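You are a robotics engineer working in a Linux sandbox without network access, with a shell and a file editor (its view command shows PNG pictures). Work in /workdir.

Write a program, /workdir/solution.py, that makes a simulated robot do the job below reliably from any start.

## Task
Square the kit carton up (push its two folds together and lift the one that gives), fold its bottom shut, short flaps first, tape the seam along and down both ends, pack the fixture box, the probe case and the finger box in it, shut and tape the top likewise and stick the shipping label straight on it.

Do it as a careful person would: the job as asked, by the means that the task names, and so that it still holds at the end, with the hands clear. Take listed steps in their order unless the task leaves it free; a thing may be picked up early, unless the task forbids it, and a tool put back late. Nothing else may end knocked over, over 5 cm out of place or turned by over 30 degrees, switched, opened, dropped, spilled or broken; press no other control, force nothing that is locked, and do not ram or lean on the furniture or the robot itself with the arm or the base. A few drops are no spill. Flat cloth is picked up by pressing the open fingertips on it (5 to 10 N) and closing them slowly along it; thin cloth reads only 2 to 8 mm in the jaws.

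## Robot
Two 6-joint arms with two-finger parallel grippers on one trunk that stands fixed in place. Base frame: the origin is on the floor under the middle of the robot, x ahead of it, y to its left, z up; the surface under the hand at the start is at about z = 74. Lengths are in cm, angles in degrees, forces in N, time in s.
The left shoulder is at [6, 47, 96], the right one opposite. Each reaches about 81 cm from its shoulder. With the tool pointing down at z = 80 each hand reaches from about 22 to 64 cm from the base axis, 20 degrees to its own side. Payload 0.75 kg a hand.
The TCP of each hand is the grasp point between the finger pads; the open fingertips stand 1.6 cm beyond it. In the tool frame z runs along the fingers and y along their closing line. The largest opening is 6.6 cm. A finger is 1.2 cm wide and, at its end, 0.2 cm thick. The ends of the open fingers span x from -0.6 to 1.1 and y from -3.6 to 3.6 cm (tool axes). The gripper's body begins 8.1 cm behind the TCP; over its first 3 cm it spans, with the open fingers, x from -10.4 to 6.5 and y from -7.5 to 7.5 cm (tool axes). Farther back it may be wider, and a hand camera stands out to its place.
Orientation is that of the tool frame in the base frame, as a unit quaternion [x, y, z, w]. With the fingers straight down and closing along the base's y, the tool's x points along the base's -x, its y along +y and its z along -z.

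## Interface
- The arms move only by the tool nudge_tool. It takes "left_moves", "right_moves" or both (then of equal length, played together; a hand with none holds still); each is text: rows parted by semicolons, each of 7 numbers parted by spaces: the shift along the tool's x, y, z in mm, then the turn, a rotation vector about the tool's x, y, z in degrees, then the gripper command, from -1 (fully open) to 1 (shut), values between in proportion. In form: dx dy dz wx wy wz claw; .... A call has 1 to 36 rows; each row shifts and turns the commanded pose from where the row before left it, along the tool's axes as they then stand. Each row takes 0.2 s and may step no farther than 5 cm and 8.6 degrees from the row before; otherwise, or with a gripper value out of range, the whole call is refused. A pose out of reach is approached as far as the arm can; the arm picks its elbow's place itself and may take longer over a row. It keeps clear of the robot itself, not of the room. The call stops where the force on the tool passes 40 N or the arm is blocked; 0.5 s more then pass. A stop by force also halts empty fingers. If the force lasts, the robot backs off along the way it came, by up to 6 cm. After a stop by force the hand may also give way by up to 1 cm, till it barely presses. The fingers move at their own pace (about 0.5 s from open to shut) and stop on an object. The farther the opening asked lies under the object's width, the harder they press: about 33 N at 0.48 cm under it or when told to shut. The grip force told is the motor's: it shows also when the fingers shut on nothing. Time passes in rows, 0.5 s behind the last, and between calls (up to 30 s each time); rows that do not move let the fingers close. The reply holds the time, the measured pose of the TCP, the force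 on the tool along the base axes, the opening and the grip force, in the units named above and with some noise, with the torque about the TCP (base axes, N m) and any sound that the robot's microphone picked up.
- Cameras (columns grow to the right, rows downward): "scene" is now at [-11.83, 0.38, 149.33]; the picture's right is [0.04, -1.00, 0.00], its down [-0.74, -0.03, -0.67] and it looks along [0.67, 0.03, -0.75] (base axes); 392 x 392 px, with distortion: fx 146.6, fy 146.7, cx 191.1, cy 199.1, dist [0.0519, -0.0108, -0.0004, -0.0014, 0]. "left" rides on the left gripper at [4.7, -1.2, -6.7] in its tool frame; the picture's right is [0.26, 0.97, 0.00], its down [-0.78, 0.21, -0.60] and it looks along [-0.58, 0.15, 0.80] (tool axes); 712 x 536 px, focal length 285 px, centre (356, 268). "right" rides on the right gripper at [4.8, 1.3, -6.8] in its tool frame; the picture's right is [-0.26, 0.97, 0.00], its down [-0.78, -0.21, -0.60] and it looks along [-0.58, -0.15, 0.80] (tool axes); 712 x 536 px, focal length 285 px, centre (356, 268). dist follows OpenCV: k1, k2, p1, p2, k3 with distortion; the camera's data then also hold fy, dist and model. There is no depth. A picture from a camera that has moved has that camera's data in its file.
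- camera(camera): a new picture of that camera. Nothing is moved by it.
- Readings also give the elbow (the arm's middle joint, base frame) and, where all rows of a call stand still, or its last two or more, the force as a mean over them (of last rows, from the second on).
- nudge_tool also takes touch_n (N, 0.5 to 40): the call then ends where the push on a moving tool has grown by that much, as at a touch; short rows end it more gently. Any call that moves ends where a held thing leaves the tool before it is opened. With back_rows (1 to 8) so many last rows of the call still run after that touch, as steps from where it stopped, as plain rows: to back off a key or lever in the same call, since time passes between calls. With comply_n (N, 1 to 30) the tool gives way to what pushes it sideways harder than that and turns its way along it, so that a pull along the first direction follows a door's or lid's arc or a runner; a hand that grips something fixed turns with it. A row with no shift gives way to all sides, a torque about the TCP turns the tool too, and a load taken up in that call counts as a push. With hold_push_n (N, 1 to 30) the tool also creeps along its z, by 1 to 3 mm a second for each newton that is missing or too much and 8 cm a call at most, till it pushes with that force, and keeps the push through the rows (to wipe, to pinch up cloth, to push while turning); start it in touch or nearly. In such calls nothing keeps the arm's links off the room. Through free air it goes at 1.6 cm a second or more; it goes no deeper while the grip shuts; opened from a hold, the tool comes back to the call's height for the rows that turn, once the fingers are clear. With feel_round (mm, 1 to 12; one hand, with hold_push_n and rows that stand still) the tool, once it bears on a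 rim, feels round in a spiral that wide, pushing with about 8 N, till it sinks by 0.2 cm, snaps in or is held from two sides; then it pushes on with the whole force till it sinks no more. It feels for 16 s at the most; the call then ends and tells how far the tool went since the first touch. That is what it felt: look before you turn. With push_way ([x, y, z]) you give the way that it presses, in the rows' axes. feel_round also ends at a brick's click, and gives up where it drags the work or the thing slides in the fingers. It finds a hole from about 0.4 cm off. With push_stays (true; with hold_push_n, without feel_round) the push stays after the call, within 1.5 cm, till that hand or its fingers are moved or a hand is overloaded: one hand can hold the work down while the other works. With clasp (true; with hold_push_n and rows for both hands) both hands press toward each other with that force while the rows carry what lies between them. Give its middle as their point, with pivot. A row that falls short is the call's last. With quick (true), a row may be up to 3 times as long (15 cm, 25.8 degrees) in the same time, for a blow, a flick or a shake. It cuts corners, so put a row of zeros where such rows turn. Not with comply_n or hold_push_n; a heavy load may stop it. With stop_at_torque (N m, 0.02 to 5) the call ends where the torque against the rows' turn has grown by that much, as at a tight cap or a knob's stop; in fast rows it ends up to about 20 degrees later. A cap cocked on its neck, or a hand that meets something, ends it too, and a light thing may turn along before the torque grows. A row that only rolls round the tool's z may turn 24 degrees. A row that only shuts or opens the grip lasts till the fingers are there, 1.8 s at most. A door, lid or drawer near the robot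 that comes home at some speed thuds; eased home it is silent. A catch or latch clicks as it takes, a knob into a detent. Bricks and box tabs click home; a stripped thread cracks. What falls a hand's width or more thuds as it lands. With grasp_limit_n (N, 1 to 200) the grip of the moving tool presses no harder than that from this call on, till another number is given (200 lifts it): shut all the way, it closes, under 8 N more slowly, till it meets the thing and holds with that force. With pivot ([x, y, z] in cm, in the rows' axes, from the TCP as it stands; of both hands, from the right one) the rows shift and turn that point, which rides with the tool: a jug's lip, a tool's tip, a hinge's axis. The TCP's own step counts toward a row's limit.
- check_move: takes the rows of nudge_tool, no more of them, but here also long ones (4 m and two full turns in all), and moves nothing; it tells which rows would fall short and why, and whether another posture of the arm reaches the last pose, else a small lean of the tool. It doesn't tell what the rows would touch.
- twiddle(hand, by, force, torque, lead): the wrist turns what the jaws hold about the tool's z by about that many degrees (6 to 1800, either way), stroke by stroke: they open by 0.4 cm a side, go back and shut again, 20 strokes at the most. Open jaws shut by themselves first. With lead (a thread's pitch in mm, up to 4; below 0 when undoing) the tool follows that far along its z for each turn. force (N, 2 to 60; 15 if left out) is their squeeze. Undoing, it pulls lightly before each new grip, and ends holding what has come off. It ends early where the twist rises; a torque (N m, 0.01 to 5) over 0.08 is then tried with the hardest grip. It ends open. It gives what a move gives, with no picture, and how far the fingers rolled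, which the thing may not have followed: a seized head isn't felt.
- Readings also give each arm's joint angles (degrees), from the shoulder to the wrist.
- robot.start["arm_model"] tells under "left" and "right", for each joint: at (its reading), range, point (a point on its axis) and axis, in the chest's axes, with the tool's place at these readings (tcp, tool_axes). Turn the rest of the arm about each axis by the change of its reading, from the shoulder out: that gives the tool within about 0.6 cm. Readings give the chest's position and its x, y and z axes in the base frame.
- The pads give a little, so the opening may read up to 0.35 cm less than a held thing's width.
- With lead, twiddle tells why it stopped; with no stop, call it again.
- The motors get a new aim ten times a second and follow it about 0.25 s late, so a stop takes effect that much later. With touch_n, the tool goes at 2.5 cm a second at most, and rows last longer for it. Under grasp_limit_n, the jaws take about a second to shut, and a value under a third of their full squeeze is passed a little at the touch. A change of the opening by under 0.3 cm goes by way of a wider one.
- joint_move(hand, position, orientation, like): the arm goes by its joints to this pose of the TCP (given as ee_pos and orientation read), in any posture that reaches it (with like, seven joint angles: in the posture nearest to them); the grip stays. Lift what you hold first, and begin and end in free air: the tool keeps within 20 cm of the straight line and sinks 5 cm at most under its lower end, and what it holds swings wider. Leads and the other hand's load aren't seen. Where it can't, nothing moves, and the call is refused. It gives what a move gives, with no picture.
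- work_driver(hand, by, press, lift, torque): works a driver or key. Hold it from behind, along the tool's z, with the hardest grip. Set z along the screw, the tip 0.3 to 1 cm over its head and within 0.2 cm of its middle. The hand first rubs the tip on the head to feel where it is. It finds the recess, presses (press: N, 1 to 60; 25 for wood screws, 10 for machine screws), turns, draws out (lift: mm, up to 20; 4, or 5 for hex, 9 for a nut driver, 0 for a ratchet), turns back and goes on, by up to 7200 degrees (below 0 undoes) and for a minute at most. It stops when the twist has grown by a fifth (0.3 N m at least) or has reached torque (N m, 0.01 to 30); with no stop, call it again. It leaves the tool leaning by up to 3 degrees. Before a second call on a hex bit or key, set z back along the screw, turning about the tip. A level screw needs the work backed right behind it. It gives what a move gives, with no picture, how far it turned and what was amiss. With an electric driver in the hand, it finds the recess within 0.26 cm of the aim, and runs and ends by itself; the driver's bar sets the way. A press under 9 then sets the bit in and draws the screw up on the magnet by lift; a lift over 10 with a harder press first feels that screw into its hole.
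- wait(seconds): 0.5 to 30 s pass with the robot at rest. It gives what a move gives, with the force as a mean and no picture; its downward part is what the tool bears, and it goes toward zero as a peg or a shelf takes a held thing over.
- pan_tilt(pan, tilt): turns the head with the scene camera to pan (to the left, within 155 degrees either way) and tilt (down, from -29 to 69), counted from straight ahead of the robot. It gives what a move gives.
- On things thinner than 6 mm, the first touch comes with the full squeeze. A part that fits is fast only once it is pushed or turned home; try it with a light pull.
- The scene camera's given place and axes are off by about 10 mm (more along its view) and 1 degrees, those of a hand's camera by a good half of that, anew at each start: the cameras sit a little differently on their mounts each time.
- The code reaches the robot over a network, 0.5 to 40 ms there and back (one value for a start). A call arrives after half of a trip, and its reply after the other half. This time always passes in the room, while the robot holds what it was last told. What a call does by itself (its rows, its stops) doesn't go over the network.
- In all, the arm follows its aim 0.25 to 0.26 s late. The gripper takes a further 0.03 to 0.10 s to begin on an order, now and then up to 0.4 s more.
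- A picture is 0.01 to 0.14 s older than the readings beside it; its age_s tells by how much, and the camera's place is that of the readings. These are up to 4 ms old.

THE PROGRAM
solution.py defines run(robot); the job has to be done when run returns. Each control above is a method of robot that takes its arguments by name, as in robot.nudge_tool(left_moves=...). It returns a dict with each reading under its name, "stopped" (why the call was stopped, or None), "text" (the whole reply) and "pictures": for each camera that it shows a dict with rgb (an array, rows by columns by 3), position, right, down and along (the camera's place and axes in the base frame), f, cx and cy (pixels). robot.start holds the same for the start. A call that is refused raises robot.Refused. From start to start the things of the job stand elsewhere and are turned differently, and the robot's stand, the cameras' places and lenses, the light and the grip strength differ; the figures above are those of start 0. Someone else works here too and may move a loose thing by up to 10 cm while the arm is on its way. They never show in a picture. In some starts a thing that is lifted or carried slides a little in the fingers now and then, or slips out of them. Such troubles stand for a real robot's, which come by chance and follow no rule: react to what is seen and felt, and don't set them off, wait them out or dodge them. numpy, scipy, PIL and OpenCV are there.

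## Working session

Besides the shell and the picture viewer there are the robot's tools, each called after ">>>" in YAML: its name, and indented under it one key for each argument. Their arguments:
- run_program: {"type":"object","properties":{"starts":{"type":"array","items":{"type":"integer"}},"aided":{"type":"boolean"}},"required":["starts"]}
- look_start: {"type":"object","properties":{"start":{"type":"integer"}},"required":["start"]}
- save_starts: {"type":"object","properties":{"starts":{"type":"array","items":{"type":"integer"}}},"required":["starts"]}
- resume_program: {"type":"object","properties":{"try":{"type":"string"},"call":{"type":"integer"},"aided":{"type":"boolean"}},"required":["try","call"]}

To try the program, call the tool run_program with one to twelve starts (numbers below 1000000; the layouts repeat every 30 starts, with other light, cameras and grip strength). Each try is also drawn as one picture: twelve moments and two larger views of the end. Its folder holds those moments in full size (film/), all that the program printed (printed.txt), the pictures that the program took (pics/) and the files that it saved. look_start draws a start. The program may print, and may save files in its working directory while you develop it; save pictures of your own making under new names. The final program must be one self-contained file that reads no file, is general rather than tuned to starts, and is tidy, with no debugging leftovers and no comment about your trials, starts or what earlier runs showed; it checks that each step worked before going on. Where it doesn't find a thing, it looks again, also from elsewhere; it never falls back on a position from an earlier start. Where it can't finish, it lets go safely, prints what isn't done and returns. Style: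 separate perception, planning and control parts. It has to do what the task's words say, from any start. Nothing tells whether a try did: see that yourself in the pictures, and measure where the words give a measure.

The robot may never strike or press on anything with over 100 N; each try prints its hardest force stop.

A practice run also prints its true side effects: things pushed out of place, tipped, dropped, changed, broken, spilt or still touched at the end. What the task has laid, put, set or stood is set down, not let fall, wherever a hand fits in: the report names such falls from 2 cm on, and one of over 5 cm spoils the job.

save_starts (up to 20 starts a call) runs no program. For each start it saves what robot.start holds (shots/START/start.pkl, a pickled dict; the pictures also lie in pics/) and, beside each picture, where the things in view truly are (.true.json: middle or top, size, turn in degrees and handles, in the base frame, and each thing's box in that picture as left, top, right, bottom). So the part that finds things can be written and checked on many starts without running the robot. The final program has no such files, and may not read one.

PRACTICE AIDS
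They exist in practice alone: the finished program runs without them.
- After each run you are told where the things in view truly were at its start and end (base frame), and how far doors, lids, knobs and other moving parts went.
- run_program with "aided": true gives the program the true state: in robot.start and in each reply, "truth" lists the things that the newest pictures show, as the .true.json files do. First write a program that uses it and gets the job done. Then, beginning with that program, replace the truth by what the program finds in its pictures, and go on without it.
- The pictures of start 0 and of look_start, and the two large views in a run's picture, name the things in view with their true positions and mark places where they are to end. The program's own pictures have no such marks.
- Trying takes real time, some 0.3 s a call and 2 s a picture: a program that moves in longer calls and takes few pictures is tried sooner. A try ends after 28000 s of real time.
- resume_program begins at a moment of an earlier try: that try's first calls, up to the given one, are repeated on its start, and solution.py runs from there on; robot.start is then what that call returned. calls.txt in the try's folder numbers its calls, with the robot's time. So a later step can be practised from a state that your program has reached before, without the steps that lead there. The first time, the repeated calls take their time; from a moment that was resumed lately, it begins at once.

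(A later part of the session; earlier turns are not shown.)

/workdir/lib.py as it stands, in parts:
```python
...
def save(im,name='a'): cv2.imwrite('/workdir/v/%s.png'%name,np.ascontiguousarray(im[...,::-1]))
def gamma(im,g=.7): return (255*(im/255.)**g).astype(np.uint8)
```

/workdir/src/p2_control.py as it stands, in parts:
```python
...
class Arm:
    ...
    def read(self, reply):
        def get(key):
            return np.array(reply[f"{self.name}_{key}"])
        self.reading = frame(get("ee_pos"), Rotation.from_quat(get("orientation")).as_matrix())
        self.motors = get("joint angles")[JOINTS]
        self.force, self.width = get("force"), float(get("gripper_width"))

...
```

```bash
cd /workdir; ls; ls src runs | head -80
```

```text
__pycache__
last.sh
lib.py
mk.sh
pics
runs
see.sh
shots
solution.py
src
start0
tile.py
v
runs:
002_start1
003_start0
005_start0
005_start1
006_start0
007_start0
008_start0
008_start3
009_start0
010_start0
011_start0
012_start0
013_start0
014_start0
015_start0
016_start0
017_start0
018_start0
019_start0
020_start0
021_start0
022_start0
023_start0
024_start0

src:
base0.py
base1.py
dev.py
e1.py
e2.py
e3.py
e4.py
e5.py
e6.py
p1_geometry.py
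p2_control.py
p3_camera.py
vis0.py
```

```bash
cd /workdir; cat src/p1_geometry.py src/p2_control.py src/p3_camera.py
```

```text
import cv2
import numpy as np
from scipy.optimize import least_squares
from scipy.spatial.transform import Rotation

# ======================================================================================
# Geometry: poses are 4 x 4 matrices, lengths in cm, angles in degrees, forces in N
# ======================================================================================

X, Y, Z = np.eye(3)
HANDS = ("left", "right")


class Failure(Exception):
    """A step of the job could not be done."""


def unit(v):
    v = np.asarray(v, float)
    return v / np.linalg.norm(v)


def cos(angle):
    return np.cos(np.radians(angle))


def sin(angle):
    return np.sin(np.radians(angle))


def wrap(angle, period=360.0):
    return (angle + period / 2) % period - period / 2


def heading_of(v):
    return np.degrees(np.arctan2(v[1], v[0]))


def rot(axis, angle):
    return cv2.Rodrigues(unit(axis) * np.radians(angle))[0]


def turn_of(R):
    """Rotation vector of a rotation matrix, in degrees."""
    return Rotation.from_matrix(R).as_rotvec(degrees=True)


def frame(p=(0, 0, 0), R=np.eye(3)):
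    T = np.eye(4)
    T[:3, :3], T[:3, 3] = R, p
    return T


def twist(v):
    """Pose from a shift and a rotation vector."""
    return frame(v[:3], cv2.Rodrigues(np.radians(np.asarray(v[3:6], float)))[0])


def inv(T):
    return frame(-T[:3, :3].T @ T[:3, 3], T[:3, :3].T)


def apply(T, points):
    return np.asarray(points, float) @ T[:3, :3].T + T[:3, 3]


def shifted(T, by):
    return frame(by) @ T


def about(point, axis, angle):
    """The motion that turns things about a line."""
    R, point = rot(axis, angle), np.asarray(point, float)
    return frame(point - R @ point, R)


def between(A, B, s):
    turn = twist(np.r_[0, 0, 0, s * turn_of(A[:3, :3].T @ B[:3, :3])])
    return frame(A[:3, 3] + s * (B[:3, 3] - A[:3, 3]), A[:3, :3] @ turn[:3, :3])


def distance(A, B):
    """Shift and turn that part two poses."""
    return np.linalg.norm(A[:3, 3] - B[:3, 3]), np.linalg.norm(turn_of(A[:3, :3].T @ B[:3, :3]))


def pointing(heading, dip, roll=0.0):
    """Tool axes: the fingers head that way and dip below the level; at roll 0 they close level."""
    return rot(Z, heading) @ rot(Y, dip - 90) @ np.diag([-1.0, 1.0, -1.0]) @ rot(Z, roll)


FINGERTIP = np.array([0.0, 0.0, 1.6])


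def tip_at(point, R, part=FINGERTIP):
    """The tool pose with axes R that puts a part of the hand at the point."""
    return frame(np.asarray(point, float) - R @ np.asarray(part, float), R)


# ======================================================================================
# Control: the arms' model and the motion commands
# ======================================================================================

JOINTS = [0, 1, 3, 4, 5, 6]
STIFFNESS = np.array([86, 200, 160, 49, 49, 45])  # N m per radian
FRICTION = np.array([0.35, 0.6, 0.6, 0.23, 0.22, 0.4])  # degrees that a moving joint trails
SAG = np.array([0, 0.16, 0.15, 0.8, 0.5, 0])  # degrees per N m of the arm's own weight
OPEN_WIDTH = 6.6


class Arm:
    """Kinematics, calibration and servo state of one arm. Its poses are true poses."""

    def __init__(self, name, start):
        model = start["arm_model"][name]
        chest = frame(start["chest position"], np.array(start["chest axes"]).T)
        self.name = name
        self.side = 1 if name == "left" else -1
        self.rest = np.array(model["at"])[JOINTS]
        self.limits = np.array(model["range"])[JOINTS]
        self.points = apply(chest, np.array(model["point"])[JOINTS])
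        self.axes = np.array([chest[:3, :3] @ unit(model["axis"][j]) for j in JOINTS])
        self.tool = chest @ frame(model["tcp"], Rotation.from_matrix(np.array(model["tool_axes"]).T).as_matrix())
        self.offset = np.zeros(6)  # true joint angles less their readings
        self.mount = np.eye(4)  # true place of the hand's camera, in the axes of its given place
        self.read(start)
        self.sent = self.reading  # the robot's commanded pose
        self.goal = self.pose
        self.goal_angles = self.angles
        self.push = np.zeros(3)  # force that the hand is to exert
        self.load = np.zeros(4)  # weight of what is held, and where it acts in the tool frame
        self.slack = np.zeros(6)  # way that each joint last moved
        self.trim = np.zeros(6)
        self.claw = -1.0

    def read(self, reply):
        def get(key):
            return np.array(reply[f"{self.name}_{key}"])
        self.reading = frame(get("ee_pos"), Rotation.from_quat(get("orientation")).as_matrix())
        self.motors = get("joint angles")[JOINTS]
        self.force, self.width = get("force"), float(get("gripper_width"))

    @property
    def angles(self):
        return self.motors + self.offset

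    @property
    def pose(self):
        return self.correction(self.motors, self.offset) @ self.reading

    def correction(self, motors, offset):
        return self.forward(motors + offset) @ inv(self.forward(motors))

    def chain(self, q):
        """Tool pose, and a point and the direction of each joint's axis."""
        T, points, axes = np.eye(4), np.empty((6, 3)), np.empty((6, 3))
        for j in range(6):
            points[j], axes[j] = apply(T, self.points[j]), T[:3, :3] @ self.axes[j]
            T = T @ about(self.points[j], self.axes[j], q[j] - self.rest[j])
        return T @ self.tool, points, axes

    def forward(self, q):
        return self.chain(q)[0]

    def inverse(self, goal, q):
        """Joint angles near q for a pose, and by how much they miss it."""
        for _ in range(40):
            T, points, axes = self.chain(q)
            miss = np.r_[goal[:3, 3] - T[:3, 3], 20 * np.radians(turn_of(goal[:3, :3] @ T[:3, :3].T))]
            if np.linalg.norm(miss) < 0.02:
                break
            J = np.r_[np.cross(axes, T[:3, 3] - points).T, 20 * axes.T]
            step = np.degrees(np.linalg.solve(J.T @ J + 0.3 * np.eye(6), J.T @ miss))
            q = np.clip(q + step * min(1, 15 / abs(step).max()), *self.limits.T)
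        return q, np.linalg.norm(miss)

    def lead(self, q, push):
        """How far the motors' aim must lie off q to bear weight and friction and exert the push."""
        T, points, axes = self.chain(q)

        def torques(point, force, last=5):
            return (np.cross(point - points, force) * axes).sum(1) / 100 * (np.arange(6) <= last)
        weight = (torques((points[1] + points[2]) / 2, 7.8 * Z, 1) + torques((points[2] + points[4]) / 2, 6.9 * Z, 2)
                  + torques(apply(T, [-0.5, 0, -12]), 7.8 * Z))
        outer = torques(apply(T, FINGERTIP), push) + torques(apply(T, self.load[1:]), self.load[0] * Z)
        return SAG * weight + np.degrees(outer / STIFFNESS) + FRICTION * self.slack + self.trim

    def row(self, goal, push):
        """Advances the goal and gives the row that commands it."""
        q, _ = self.inverse(goal, self.goal_angles)
        self.slack = np.clip(self.slack + (q - self.goal_angles) / 0.15, -1, 1)
        self.goal, self.goal_angles, self.push = goal, q, push
        aim = self.forward(q - self.offset + self.lead(q, push))
        shift, turn = distance(self.sent, aim)
        step = inv(self.sent) @ between(self.sent, aim, min(1, 4.9 / (shift + 1e-9), 8.5 / (turn + 1e-9)))
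        numbers = np.r_[10 * step[:3, 3], turn_of(step[:3, :3])].round(3)
        self.sent = self.sent @ twist(np.r_[numbers[:3] / 10, numbers[3:]])
        return " ".join(f"{v:.3f}" for v in [*numbers, self.claw])

    def restart(self):
        """Takes up the place where a stopped call left the hand."""
        self.sent, self.goal, self.goal_angles = self.reading, self.pose, self.angles
        self.push, self.slack, self.trim = np.zeros(3), np.zeros(6), np.zeros(6)


class Motion:
    """Moves the hands along paths of poses and keeps the readings up to date."""

    def __init__(self, robot):
        self.robot = robot
        self.arms = {name: Arm(name, robot.start) for name in HANDS}
        self.left, self.right = self.arms["left"], self.arms["right"]
        self.reply = robot.start

    def call(self, control, **arguments):
        self.reply = getattr(self.robot, control)(**arguments)
        for arm in self.arms.values():
            arm.read(self.reply)
        return self.reply

    def synchronise(self, arm):
        """Makes the robot's commanded pose known, by commanding one outright. Needs free air."""
        arm.restart()
        self.call("joint_move", hand=arm.name, position=arm.sent[:3, 3].tolist(),
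                  orientation=Rotation.from_matrix(arm.sent[:3, :3]).as_quat().tolist())

    def move(self, left=None, right=None, step=3.0, turn=6.0, rest=0, **options):
        """Plays the hands' paths together; gives False if the robot stopped on the way.

        A path is a waypoint or a list of them; a waypoint is a pose, or a pose and the force to exert there.
        """
        paths = {}
        for arm, path in ((self.left, left), (self.right, right)):
            if path is not None:
                path = path if isinstance(path, list) else [path]
                paths[arm] = [(arm.goal, arm.push)] + [w if isinstance(w, tuple) else (w, np.zeros(3)) for w in path]
        ticks = []
        for i in range(1, max(map(len, paths.values()))):
            legs = {arm: (path[min(i, len(path)) - 1], path[min(i, len(path) - 1)]) for arm, path in paths.items()}
            count = max(max(*np.divide(distance(A, B), (step, turn)), np.linalg.norm(np.subtract(f, g)) / 5)
                        for (A, f), (B, g) in legs.values())
            for s in np.linspace(0, 1, max(1, int(np.ceil(count - 1e-6))) + 1)[1:]:
                ticks.append({arm: (between(A, B, s), (1 - s) * np.asarray(f) + s * np.asarray(g))
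                              for arm, ((A, f), (B, g)) in legs.items()})
        ticks += ticks[-1:] * rest
        for first in range(0, len(ticks), 36):
            rows = {f"{arm.name}_moves": "; ".join(arm.row(*tick[arm]) for tick in ticks[first:first + 36])
                    for arm in paths}
            reply = self.call("nudge_tool", **rows, **options)
            if reply["stopped"] or "out of reach" in reply["text"]:
                for arm in paths:
                    arm.restart()
                return False
        return True

    def go(self, arm, path, **options):
        return self.move(**{arm.name: path}, **options)

    def set_opening(self, arm, width):
        """The opening that the fingers take with the hand's next move."""
        arm.claw = float(np.clip(1 - 2 * width / OPEN_WIDTH, -1, 1))

    def grip(self, arm, width, **options):
        self.set_opening(arm, width)
        self.go(arm, (arm.goal, arm.push), rest=3, **options)

    def settle(self, *arms, within=0.2):
        """Trims out what the servo model misses, so that free hands stand at their goals."""
        for _ in range(4):
            off = [arm for arm in arms if max(np.divide(distance(arm.pose, arm.goal), (1, 5))) > within]
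            if not off:
                return
            for arm in off:
                error = arm.goal_angles - arm.inverse(arm.pose, arm.goal_angles)[0]
                way = np.sign(error) * (abs(error) > 0.1)
                arm.trim += np.where(way * arm.slack < 0, 0.5, 1.0) * np.clip(error, -3, 3) * abs(way)
                arm.slack = np.where(way != 0, way, arm.slack)
            self.move(**{arm.name: arm.goal for arm in off}, rest=1)

    def picture(self, camera):
        return self.robot.camera(camera=camera)["pictures"][camera]


# ======================================================================================
# Perception: cameras and outlines
# ======================================================================================


class View:
    """A picture together with the camera that took it."""

    def __init__(self, picture, arm=None):
        self.rgb = np.asarray(picture["rgb"])
        self.K = np.array([[picture["f"], 0, picture["cx"]], [0, picture.get("fy", picture["f"]), picture["cy"]],
                           [0, 0, 1]])
        self.lens = np.array(picture.get("dist", np.zeros(5)), float)
        axes = np.array([picture["right"], picture["down"], picture["along"]]).T
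        self.given = frame(picture["position"], Rotation.from_matrix(axes).as_matrix())
        self.arm, self.motors = arm, None if arm is None else arm.motors
        self.pose = self.given if arm is None else self.pose_with(arm.offset, arm.mount)

    def pose_with(self, offset, mount):
        return self.arm.correction(self.motors, offset) @ self.given @ mount

    def rays(self, pixels):
        """Unit directions, in the camera's axes."""
        flat = cv2.undistortPoints(np.asarray(pixels, float).reshape(-1, 1, 2), self.K, self.lens)[:, 0]
        rays = np.c_[flat, np.ones(len(flat))]
        return rays / np.linalg.norm(rays, axis=1, keepdims=True)

    def project(self, points):
        """Pixels of points; those behind or far beside the camera land outside the picture."""
        local = apply(inv(self.pose), np.reshape(points, (-1, 3)))
        ahead = local[:, 2] > 0.4 * np.linalg.norm(local[:, :2], axis=1)
        local[~ahead] = Z
        pixels = cv2.projectPoints(local, np.zeros(3), np.zeros(3), self.K, self.lens)[0][:, 0]
        return np.where(ahead[:, None], pixels, -1000.0)

    def on_level(self, pixels, height):
        """Where the pixels' rays meet a level plane."""
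        ways = self.rays(pixels) @ self.pose[:3, :3].T
        return self.pose[:3, 3] + ways * ((height - self.pose[2, 3]) / np.minimum(ways[:, 2], -1e-3))[:, None]

    def unrolled(self, plane, half_x, half_y, per_cm):
        """The picture as it lies on the xy plane of a pose; columns run along x and rows along y."""
        xs, ys = np.meshgrid(*[np.arange(-round(h * per_cm), round(h * per_cm) + 1) / per_cm for h in (half_x, half_y)])
        pixels = self.project(apply(plane, np.stack([xs, ys, 0 * xs], -1))).reshape(*xs.shape, 2)
        return cv2.remap(self.rgb, pixels.astype(np.float32), None, cv2.INTER_LINEAR)
```

```bash
cd /workdir; cat src/dev.py mk.sh see.sh last.sh lib.py src/e4.py src/e6.py
```

```text
import pickle,base64,sys
np.set_printoptions(precision=2, suppress=True, linewidth=200)
LOG=open('log.txt','w')
def log(*a): print(*a,file=LOG,flush=True)
class Spy:
    """wraps the robot: counts calls, keeps truth"""
    def __init__(s,robot,n=0): s.robot=robot;s.start=robot.start;s.n=n;s.truth=robot.start.get('truth',[]);s.Refused=robot.Refused;s.pics=[];s.servo=[];s.m=None;s.verbose=True
    def __getattr__(s,name):
        def f(**a):
            r=getattr(s.robot,name)(**a);s.n+=1;s.truth=r.get('truth',s.truth)
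            if name=='camera':
                s.pics.append(dict(n=s.n,cam=a['camera'],pic=r['pictures'][a['camera']],truth=s.truth,pose={h:x.pose for h,x in s.m.arms.items()},reading={h:x.reading for h,x in s.m.arms.items()},motors={h:x.motors for h,x in s.m.arms.items()}))
            if name=='nudge_tool' and not r['stopped']: s.servo+=[(h,x.sent,r[h+'_ee_pos'],r[h+'_orientation'],r[h+'_joint angles'],r[h+'_force'],r[h+'_torque'],x.push,x.load.copy()) for h,x in s.m.arms.items() if h+'_moves' in a]
            for l in r['text'].split('\n'):
                k=l.split(':')[0]
                if not (k.startswith(('left_','right_','chest','head','truth','taken','stops so')) or k=='t' or 'joints allow' in k): log('   #%d !'%s.n,l[:200])
            return r
        return f
    def T(s,name):
        for t in s.truth:
            if t['name']==name: return t
    def angles(s):
        o=[]
        for t in sorted(s.truth,key=lambda t:t['name']):
            if 'now' in t and (abs(t['now'])>.5) and t['name'][11:] not in ('back wall','right wall'): o.append('%s=%.1f'%(''.join(w[0] for w in t['name'].split()[2:] if w!='flap'),t['now']))
        for n in ('kit carton','red tape gun'):
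            c=s.T(n)
            if c and (n!='red tape gun' or s.verbose=='gun'): o.append('%s%s y%.0f t%.0f'%(n[4],c['centre'],c['yaw'],c['tilt']))
        return ' '.join(o)
def show(m,tag='',hands=HANDS):
    o='#%d %s'%(m.robot.n,tag)
    for h in hands:
        a=m.arms[h];P=a.pose
        o+=' %s p%s e%s %.0fd F%s w%.1f'%(h[0],P[:3,3].round(1),(P[:3,3]-a.goal[:3,3]).round(1),distance(P,a.goal)[1],a.force.round().astype(int),a.width)
    log(' '.join(o.split()),'|',m.robot.angles())
def pics(m,*cams):
    for c in cams: m.picture(c)
def checkpoint(m,name,**extra):
    pickle.dump(dict(n=m.robot.n,arms={h:a.__dict__ for h,a in m.arms.items()},extra=extra),open('ck_%s.pkl'%name,'wb'));log('CHECKPOINT',name,m.robot.n)
def begin(robot):
    spy=Spy(robot)
    if STATE:
        st=pickle.loads(base64.b64decode(STATE));spy.n=st['n'];m=Motion.__new__(Motion);m.robot=spy;m.arms={};m.reply=robot.start
        for h in HANDS: m.arms[h]=Arm.__new__(Arm);m.arms[h].__dict__.update(st['arms'][h]);m.arms[h].read(robot.start)
        m.left,m.right=m.arms['left'],m.arms['right'];m.extra=st['extra']
    else:
        m=Motion(spy)
        for h,a in m.arms.items(): a.offset=np.array(DQ0[h]);a.mount=twist(CAM0[h]);m.synchronise(a)
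    spy.m=m
    return m
def finish(m): pickle.dump(m.robot.servo,open('servo.pkl','wb'));pickle.dump(m.robot.pics,open('pics.pkl','wb'))
DQ0=dict(right=[-1.67,0.03,-0.07,3.68,1.2,0.72],left=[0,0.89,-1.31,-0.74,2.22,-0.14])
CAM0=dict(right=[0.08,0.02,-0.12,0.2,0.53,0.62],left=[-0.39,0.36,-1.55,-0.11,0.26,0.12])
def look(m,arm,target,heading,dip,dist,ray=(0,-.35,1),roll=0):
    TC=frame([4.75,-1.25*arm.side,-6.75],Rotation.from_matrix(np.array([[.26*arm.side,.97,0],[-.78,.21*arm.side,-.6],[-.58,.15*arm.side,.8]]).T).as_matrix())
    R=pointing(heading,dip,roll);d=R@TC[:3,:3]@unit(ray)
    return frame(np.asarray(target)-d*dist-R@TC[:3,3],R)
def qs(m): log('     q',m.left.angles.round(),m.right.angles.round())
#!/bin/bash
# mk.sh exp.py [checkpoint.pkl]
cd /workdir
if [ -n "$2" ]; then ST="STATE='$(base64 -w0 $2)'"; else ST="STATE=None"; fi
(cat src/p[0-9]*.py src/dev.py; echo "$ST"; cat $1) > solution.py
python3 -m py_compile solution.py
#!/bin/bash
# see.sh cols scale [grep pattern]
cd /workdir; R=$(./last.sh); echo $R; cat $R/log.txt | cut -c1-230 | grep -v "pic (" | uniq; tail -n 5 $R/printed.txt; python3 tile.py v/a.png ${1:-4} ${2:-0.7} $(ls $R/pics/*.png | grep -v /000 | grep "${3:-png}")
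#!/bin/bash
ls -dt /workdir/runs/*/ | head -1 | sed 's:/$::'
import glob,pickle
for f in sorted(glob.glob('/workdir/src/p[0-9]*.py')): exec(compile(open(f).read(),f,'exec'),globals())
np.set_printoptions(precision=2,suppress=True,linewidth=200)
DQ0=dict(right=[-1.67,0.03,-0.07,3.68,1.2,0.72],left=[0,0.89,-1.31,-0.74,2.22,-0.14])
CAM0=dict(right=[0.08,0.02,-0.12,0.2,0.53,0.62],left=[-0.39,0.36,-1.55,-0.11,0.26,0.12])
def start(n=0): return pickle.load(open('/workdir/shots/%d/start.pkl'%n,'rb'))
def last(): 
    import os;return max(glob.glob('/workdir/runs/*/'),key=os.path.getmtime).rstrip('/')
def views(run):
    st=start(0);A={h:Arm(h,st) for h in HANDS};o=[]
    for h,a in A.items(): a.offset=np.array(DQ0[h]);a.mount=twist(CAM0[h])
    for p in pickle.load(open(run+'/pics.pkl','rb')):
        a=A.get(p['cam'])
        if a: a.motors=p['motors'][p['cam']]
        v=View(p['pic'],a);v.info=p;o.append(v)
    return o
def grid(im,hx,hy,k):
    im=im[::-1].copy()
    for x in range(-int(hx),int(hx)+1):
        c=int(round((x+hx)*k));im[::4,c]=(0,255,255) if x%5==0 else (0,110,110)
        if x%5==0: cv2.putText(im,str(x),(c+2,12),0,.45,(255,255,0),1)
    for y in range(-int(hy),int(hy)+1):
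        r=int(round((hy-y)*k));im[r,::4]=(0,255,255) if y%5==0 else (0,110,110)
        if y%5==0: cv2.putText(im,str(y),(2,r-2),0,.45,(255,255,0),1)
    return im
def save(im,name='a'): cv2.imwrite('/workdir/v/%s.png'%name,np.ascontiguousarray(im[...,::-1]))
def gamma(im,g=.7): return (255*(im/255.)**g).astype(np.uint8)
def run(robot):
    m=begin(robot);L,R=m.left,m.right
    A0=np.array([48,15.5,74.35]);TL=[.6,0,1.6];TR=[-.75,0,1.1]
    def hands(a,f,slide=0,dl=74,lift=0):
        A=A0-slide*Y;C=A+rot(X,-lift)@[0,-24-17*cos(a),17*sin(a)];u=unit(C-A)
        RL=pointing(-90,dl);RR=pointing(90,np.interp(a,[20,90],[78,92]))
        l=tip_at(A+[0,1.2*sin(dl)+np.interp(a,[0,90],[0,.35]),np.interp(a,[0,20,40],[-.35,-.35,-.1])],RL,TL)
        r=tip_at(C+[0,0,.3],RR,TR)
        return (l,f*u*[1,1,0]-np.interp(a,[0,20,40],[4,3,0])*Z),(r,-f*u)
    (l,_),(r,_)=hands(2,0)
    m.move(shifted(l,[0,.8,2]),shifted(r,[0,-1,2]),step=1.5);m.settle(L,R);show(m,'above')
    m.move((shifted(l,[0,.6,0]),-3*Z),shifted(r,[0,-.6,0]),step=.5);show(m,'down')
    m.move(*hands(2,10),step=.3);show(m,'near')
    for a,f in ((2,22),(6,22),(12,20),(20,16),(30,12),(45,7)):
        ok=m.move(*hands(a,f),step=.3 if a<25 else .8,turn=3);show(m,'a%d'%a)
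    m.move(*hands(45,4,0,74,2),step=.8,turn=3);show(m,'float')
    m.move(*hands(50,4,11,40,2),step=.8,turn=3);show(m,'slid')
    for a,f in ((65,3),(80,3),(90,3),(97,3)):
        ok=m.move(*hands(a,f,11,38,1),step=.8,turn=3);show(m,'a%d'%a)
    checkpoint(m,'b')
    pics(m,'scene')
    for k in range(4):
        m.move(L.goal,shifted(R.goal,[0,-2,1]),step=.3);show(m,'back')
    pics(m,'right','left')
    finish(m)
def run(robot):
    m=begin(robot);L,R=m.left,m.right;m.robot.verbose='gun'
    def gt(): 
        t=m.robot.T('red tape gun');return t['centre'],t['yaw'],t['tilt']
    first=True
    for x,z,lean in ((-4.4,0,15),(-4.4,-.7,15),(-5.5,.7,0),(-5.5,0,0),(-5.5,-.9,0),(-5.5,-.5,45),(-7,-.5,45)):
        c,yaw,_=gt();G=frame(c,rot(Z,yaw))
        grip=frame([x,-1.65,z],pointing(0,90-lean))
        P=G@grip;m.set_opening(R,4);R.load=np.zeros(4)
        m.go(R,[shifted(P,15*Z),shifted(P,6*Z)] if first else [shifted(R.goal,3*Z),shifted(P,3*Z)]);m.settle(R);first=False
        m.go(R,P,step=1);a=gt()
        m.grip(R,0);b=gt();f0=R.force
        R.load=np.r_[3.5,apply(inv(grip),[2,0,0])]
        m.go(R,shifted(P,4*Z),step=.5,rest=3);c=gt();t=m.reply['right_torque']
        m.call('wait',seconds=3)
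        log(x,z,lean,a,b,c,gt(),R.width,t,R.force-f0)
        m.go(R,P,step=.5);R.load=np.zeros(4);m.grip(R,4)
    finish(m)
```

```bash
cd /workdir; ls v start0/pics; cat shots/0/pics/000_scene.true.json | python3 -c "
import json,sys
d=json.load(sys.stdin)
for t in (d if isinstance(d,list) else d.get('things',d)): print(t)
"; cat runs/024_start0/printed.txt | tail -30; ls runs/024_start0 runs/024_start0/film
```

```text
start0/pics:
000_left.json
000_left.png
000_right.json
000_right.png
000_scene.json
000_scene.png

v:
a.png
all.png
b.png
s0_hands.png
s0_scene.png
s1_hands.png
s1_scene.png
{'name': 'kit carton', 'centre': [48.0, 3.5, 74.2], 'size': [24.0, 10.1, 0.4], 'yaw': -90.0, 'tilt': 0, 'foot_top_z': [74.0, 74.3]}
{'name': 'fixture box', 'centre': [37.5, 27.2, 76.2], 'size': [9.5, 5.5, 4.5], 'yaw': -162.0, 'tilt': 0, 'foot_top_z': [74.0, 78.5], 'box': [148, 212, 160, 231]}
{'name': 'kit carton inside', 'top': [43.5, 3.5, 82.8], 'size': [22.8, 15.8], 'yaw': -90.0}
{'name': 'probe case', 'centre': [48.6, 27.9, 75.4], 'size': [10.5, 4.2, 2.8], 'yaw': -80.0, 'tilt': 0, 'foot_top_z': [74.0, 76.8], 'box': [149, 204, 166, 213]}
{'name': 'finger box', 'centre': [35.8, -29.9, 75.7], 'size': [8.0, 5.0, 3.4], 'yaw': -81.0, 'tilt': 0, 'foot_top_z': [74.0, 77.4], 'box': [242, 222, 260, 235]}
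{'name': 'shipping label', 'centre': [60.7, 31.7, 81.5], 'size': [7.6, 11.4, 0.0], 'yaw': -107.0, 'tilt': 0, 'foot_top_z': [81.4, 81.6], 'box': [146, 189, 153, 195]}
{'name': 'kit carton back bottom flap', 'centre': [38.6, -13.5, 75.2], 'handles': [[35.1, -17.4, 75.2]], 'moves': 'turns', 'axis': [0.0, -1.0, 0.0], 'pivot': [42.9, -13.5, 75.2], 'now': 0.0, 'shut_open': [90.0, 0.0], 'box': [202, 217, 242, 230]}
{'name': 'kit carton back wall', 'centre': [48.0, -13.5, 75.2], 'moves': 'turns', 'axis': [-1.0, 0.0, 0.0], 'pivot': [48.0, -25.5, 75.0], 'now': 178.0, 'shut_open': [90.0, 0.0], 'box': [201, 205, 241, 218]}
{'name': 'kit carton front bottom flap', 'centre': [38.6, 3.5, 74.2], 'handles': [[35.1, 7.4, 74.2]], 'moves': 'turns', 'axis': [0.0, 1.0, 0.0], 'pivot': [42.9, 3.5, 74.2], 'now': 0.0, 'shut_open': [90.0, 0.0], 'box': [174, 217, 213, 230]}
{'name': 'kit carton left bottom flap', 'centre': [39.0, 7.0, 74.9], 'handles': [[35.5, 4.3, 75.0]], 'moves': 'turns', 'axis': [0.0, -1.0, 0.03], 'pivot': [43.3, 7.0, 74.9], 'now': 0.0, 'shut_open': [90.0, 0.0], 'box': [174, 216, 201, 229]}
{'name': 'kit carton left wall', 'centre': [48.0, 7.0, 74.9], 'moves': 'turns', 'axis': [-1.0, 0.0, 0.0], 'pivot': [48.0, -1.5, 75.0], 'now': 2.0, 'shut_open': [90.0, 0.0], 'box': [174, 205, 201, 216]}
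{'name': 'kit carton back top flap', 'centre': [57.4, -13.5, 75.2], 'handles': [[60.9, -13.5, 75.2]], 'moves': 'turns', 'axis': [0.0, 1.0, 0.0], 'pivot': [53.1, -13.5, 75.2], 'now': 0.0, 'shut_open': [90.0, 0.0], 'box': [202, 195, 237, 205]}
{'name': 'label feeder', 'centre': [63.2, 30.9, 77.7], 'size': [12.0, 11.8, 7.5], 'yaw': -107.0, 'tilt': 0, 'foot_top_z': [74.0, 81.5], 'box': [145, 181, 169, 200]}
{'name': 'kit carton left top flap', 'centre': [57.0, 7.0, 74.9], 'handles': [[60.5, 7.0, 74.9]], 'moves': 'turns', 'axis': [0.0, 1.0, -0.03], 'pivot': [52.7, 7.0, 74.9], 'now': 0.0, 'shut_open': [90.0, 0.0], 'box': [178, 196, 201, 205]}
{'name': 'kit carton front top flap', 'centre': [57.4, 3.5, 74.2], 'handles': [[60.9, 3.5, 74.2]], 'moves': 'turns', 'axis': [0.0, -1.0, 0.0], 'pivot': [53.1, 3.5, 74.2], 'now': 0.0, 'shut_open': [90.0, 0.0]}
{'name': 'red tape gun', 'centre': [51.6, -42.4, 76.9], 'size': [30.7, 12.5, 5.8], 'yaw': 26.0, 'tilt': 0, 'foot_top_z': [74.0, 79.8], 'handles': [[43.9, -48.0, 76.9]], 'box': [251, 186, 290, 227]}
runs/024_start0:
calls.txt
film
film.png
log.txt
pics
pics.pkl
printed.txt
servo.pkl
solution.py

runs/024_start0/film:
00_0s.png
01_11s.png
02_17s.png
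03_30s.png
04_42s.png
05_48s.png
06_61s.png
07_69s.png
08_82s.png
09_93s.png
10_98s.png
11_105s.png
```

View /workdir/start0/pics/000_scene.png

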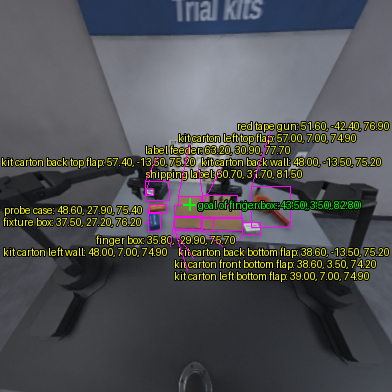

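View /workdir/runs/024_start0/film.png

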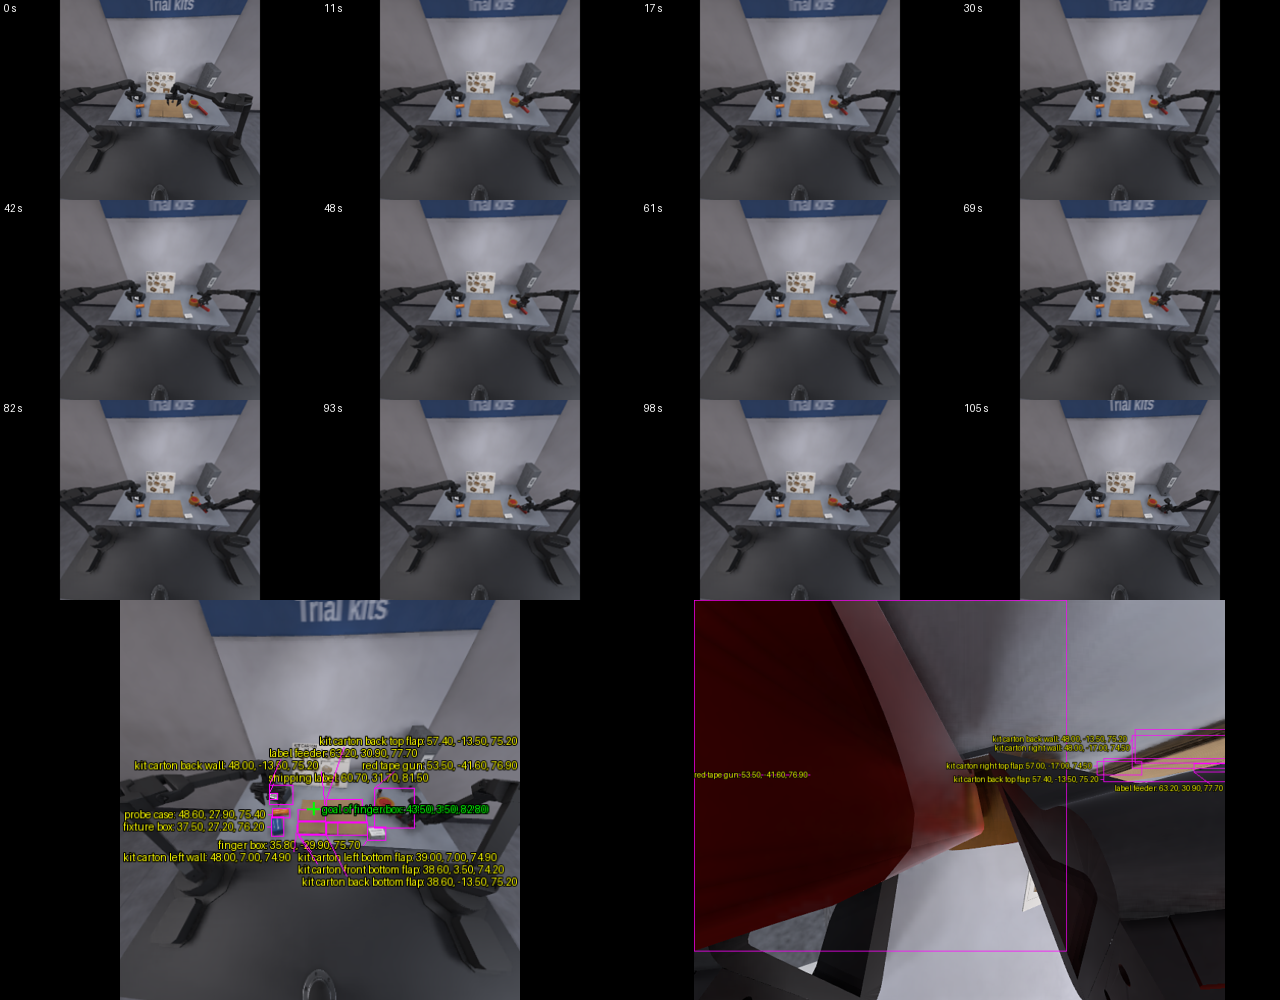

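```bash
cd /workdir; cat runs/024_start0/log.txt | cut -c1-250; ls runs/02[123]_start0/pics; python3 - <<'E'
import json
for n in (0,):
    for c in ('left','right'):
        d=json.load(open(f'/workdir/shots/{n}/pics/000_{c}.true.json'))
        print([t['name'] for t in (d if isinstance(d,list) else d['things'])])
E
```

```text
-4.4 0 15 ([51.6, -42.4, 76.9], 26.0, 0) ([51.6, -42.4, 76.9], 26.0, 0) ([51.9, -42.3, 80.9], 26.0, 0) ([52.0, -42.3, 81.0], 26.0, 0) 2.14 [-0.2, 0.06, 0.03] [  0.2  -0.3 -14.3]
-4.4 -0.7 15 ([51.8, -42.5, 76.9], 26.0, 0) ([51.7, -42.5, 76.9], 26.0, 0) ([52.2, -42.5, 79.9], 26.0, 12) ([52.3, -42.5, 80.0], 26.0, 13) 2.2 [-0.18, 0.07, 0.02] [ -0.4  -0.4 -10.4]
-5.5 0.7 0 ([52.2, -42.6, 76.9], 26.0, 0) ([52.1, -42.5, 76.9], 25.0, 0) ([52.2, -42.4, 79.6], 26.0, 11) ([52.3, -42.4, 79.7], 26.0, 11) 2.16 [-0.25, 0.12, -0.02] [  1.4   0.7 -11.7]
-5.5 0 0 ([52.4, -42.4, 76.9], 26.0, 0) ([52.4, -42.3, 76.9], 25.0, 0) ([52.6, -42.1, 79.6], 26.0, 11) ([52.7, -42.2, 79.7], 26.0, 11) 2.2 [-0.24, 0.12, -0.04] [ -2.2  -0.8 -12.9]
-5.5 -0.9 0 ([52.9, -42.3, 76.9], 26.0, 0) ([52.8, -42.1, 76.9], 26.0, 1) ([53.3, -42.0, 81.0], 26.0, 1) ([53.4, -42.0, 81.1], 26.0, 1) 1.99 [-0.22, 0.15, 0.06] [  1.4  -0.2 -10. ]
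-5.5 -0.5 45 ([53.1, -42.0, 77.3], 25.0, 6) ([53.1, -41.9, 77.3], 25.0, 6) ([52.8, -41.8, 81.0], 25.0, 6) ([52.7, -41.8, 81.0], 25.0, 6) 2.19 [-0.14, 0.16, 0.05] [ 10.7  -1.8 -16.1]
-7 -0.5 45 ([53.0, -41.8, 76.9], 30.0, 0) ([53.0, -41.7, 76.9], 31.0, 0) ([52.9, -41.4, 79.8], 31.0, 9) ([52.9, -41.4, 79.8], 31.0, 9) 2.16 [-0.22, 0.2, 0.05] [  6.2  -2.5 -13.4]
runs/021_start0/pics:
038_scene.json
038_scene.png
039_left.json
039_left.png
044_scene.json
044_scene.png
045_left.json
045_left.png

runs/022_start0/pics:
000_left.json
000_left.png
000_right.json
000_right.png
000_scene.json
000_scene.png
005_right.json
005_right.png
007_right.json
007_right.png
014_right.json
014_right.png

runs/023_start0/pics:
000_left.json
000_left.png
000_right.json
000_right.png
000_scene.json
000_scene.png
006_right.json
006_right.png
008_right.json
008_right.png
011_right.json
011_right.png
015_right.json
015_right.png
016_left.json
016_left.png
017_scene.json
017_scene.png
['kit carton', 'fixture box', 'kit carton inside', 'probe case', 'finger box', 'shipping label', 'kit carton back bottom flap', 'kit carton back wall', 'kit carton front bottom flap', 'kit carton left bottom flap', 'kit carton left wall', 'kit carton back top flap', 'label feeder', 'kit carton left top flap', 'kit carton front top flap', 'red tape gun']
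['kit carton', 'fixture box', 'kit carton inside', 'probe case', 'finger box', 'shipping label', 'kit carton back bottom flap', 'kit carton back wall', 'kit carton front bottom flap', 'kit carton left bottom flap', 'kit carton left wall', 'kit carton back top flap', 'label feeder', 'kit carton left top flap', 'kit carton front top flap', 'red tape gun']
```

```bash
cd /workdir; python3 - <<'E'
exec(open('lib.py').read())
from PIL import Image
ims=[np.array(Image.open(f).convert('RGB')) for f in ['runs/022_start0/pics/005_right.png','runs/022_start0/pics/007_right.png','runs/023_start0/pics/016_left.png','runs/023_start0/pics/006_right.png']]
ims=[gamma(i[::-1,::-1]) for i in ims]
save(np.vstack([np.hstack(ims[:2]),np.hstack(ims[2:])]))
E
ls runs/00[3-8]*/pics | head -80
```

```text
runs/003_start0/pics:
000_left.json
000_left.png
000_right.json
000_right.png
000_scene.json
000_scene.png
002_right.json
002_right.png
004_right.json
004_right.png
006_right.json
006_right.png
009_right.json
009_right.png
012_right.json
012_right.png
015_right.json
015_right.png
018_right.json
018_right.png
021_left.json
021_left.png
023_left.json
023_left.png
028_scene.json
028_scene.png

runs/005_start0/pics:
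000_left.json
000_left.png
000_right.json
000_right.png
000_scene.json
000_scene.png
003_right.json
003_right.png
006_right.json
006_right.png
008_right.json
008_right.png
010_right.json
010_right.png
011_scene.json
011_scene.png
013_right.json
013_right.png
016_right.json
016_right.png
018_right.json
018_right.png
021_right.json
021_right.png
022_scene.json
022_scene.png
024_right.json
024_right.png
027_right.json
027_right.png
029_right.json
029_right.png
032_right.json
032_right.png
033_scene.json
033_scene.png
035_right.json
035_right.png
038_right.json
038_right.png
040_right.json
040_right.png
042_right.json
042_right.png
043_scene.json
043_scene.png
045_right.json
045_right.png
047_right.json
047_right.png
050_right.json
```

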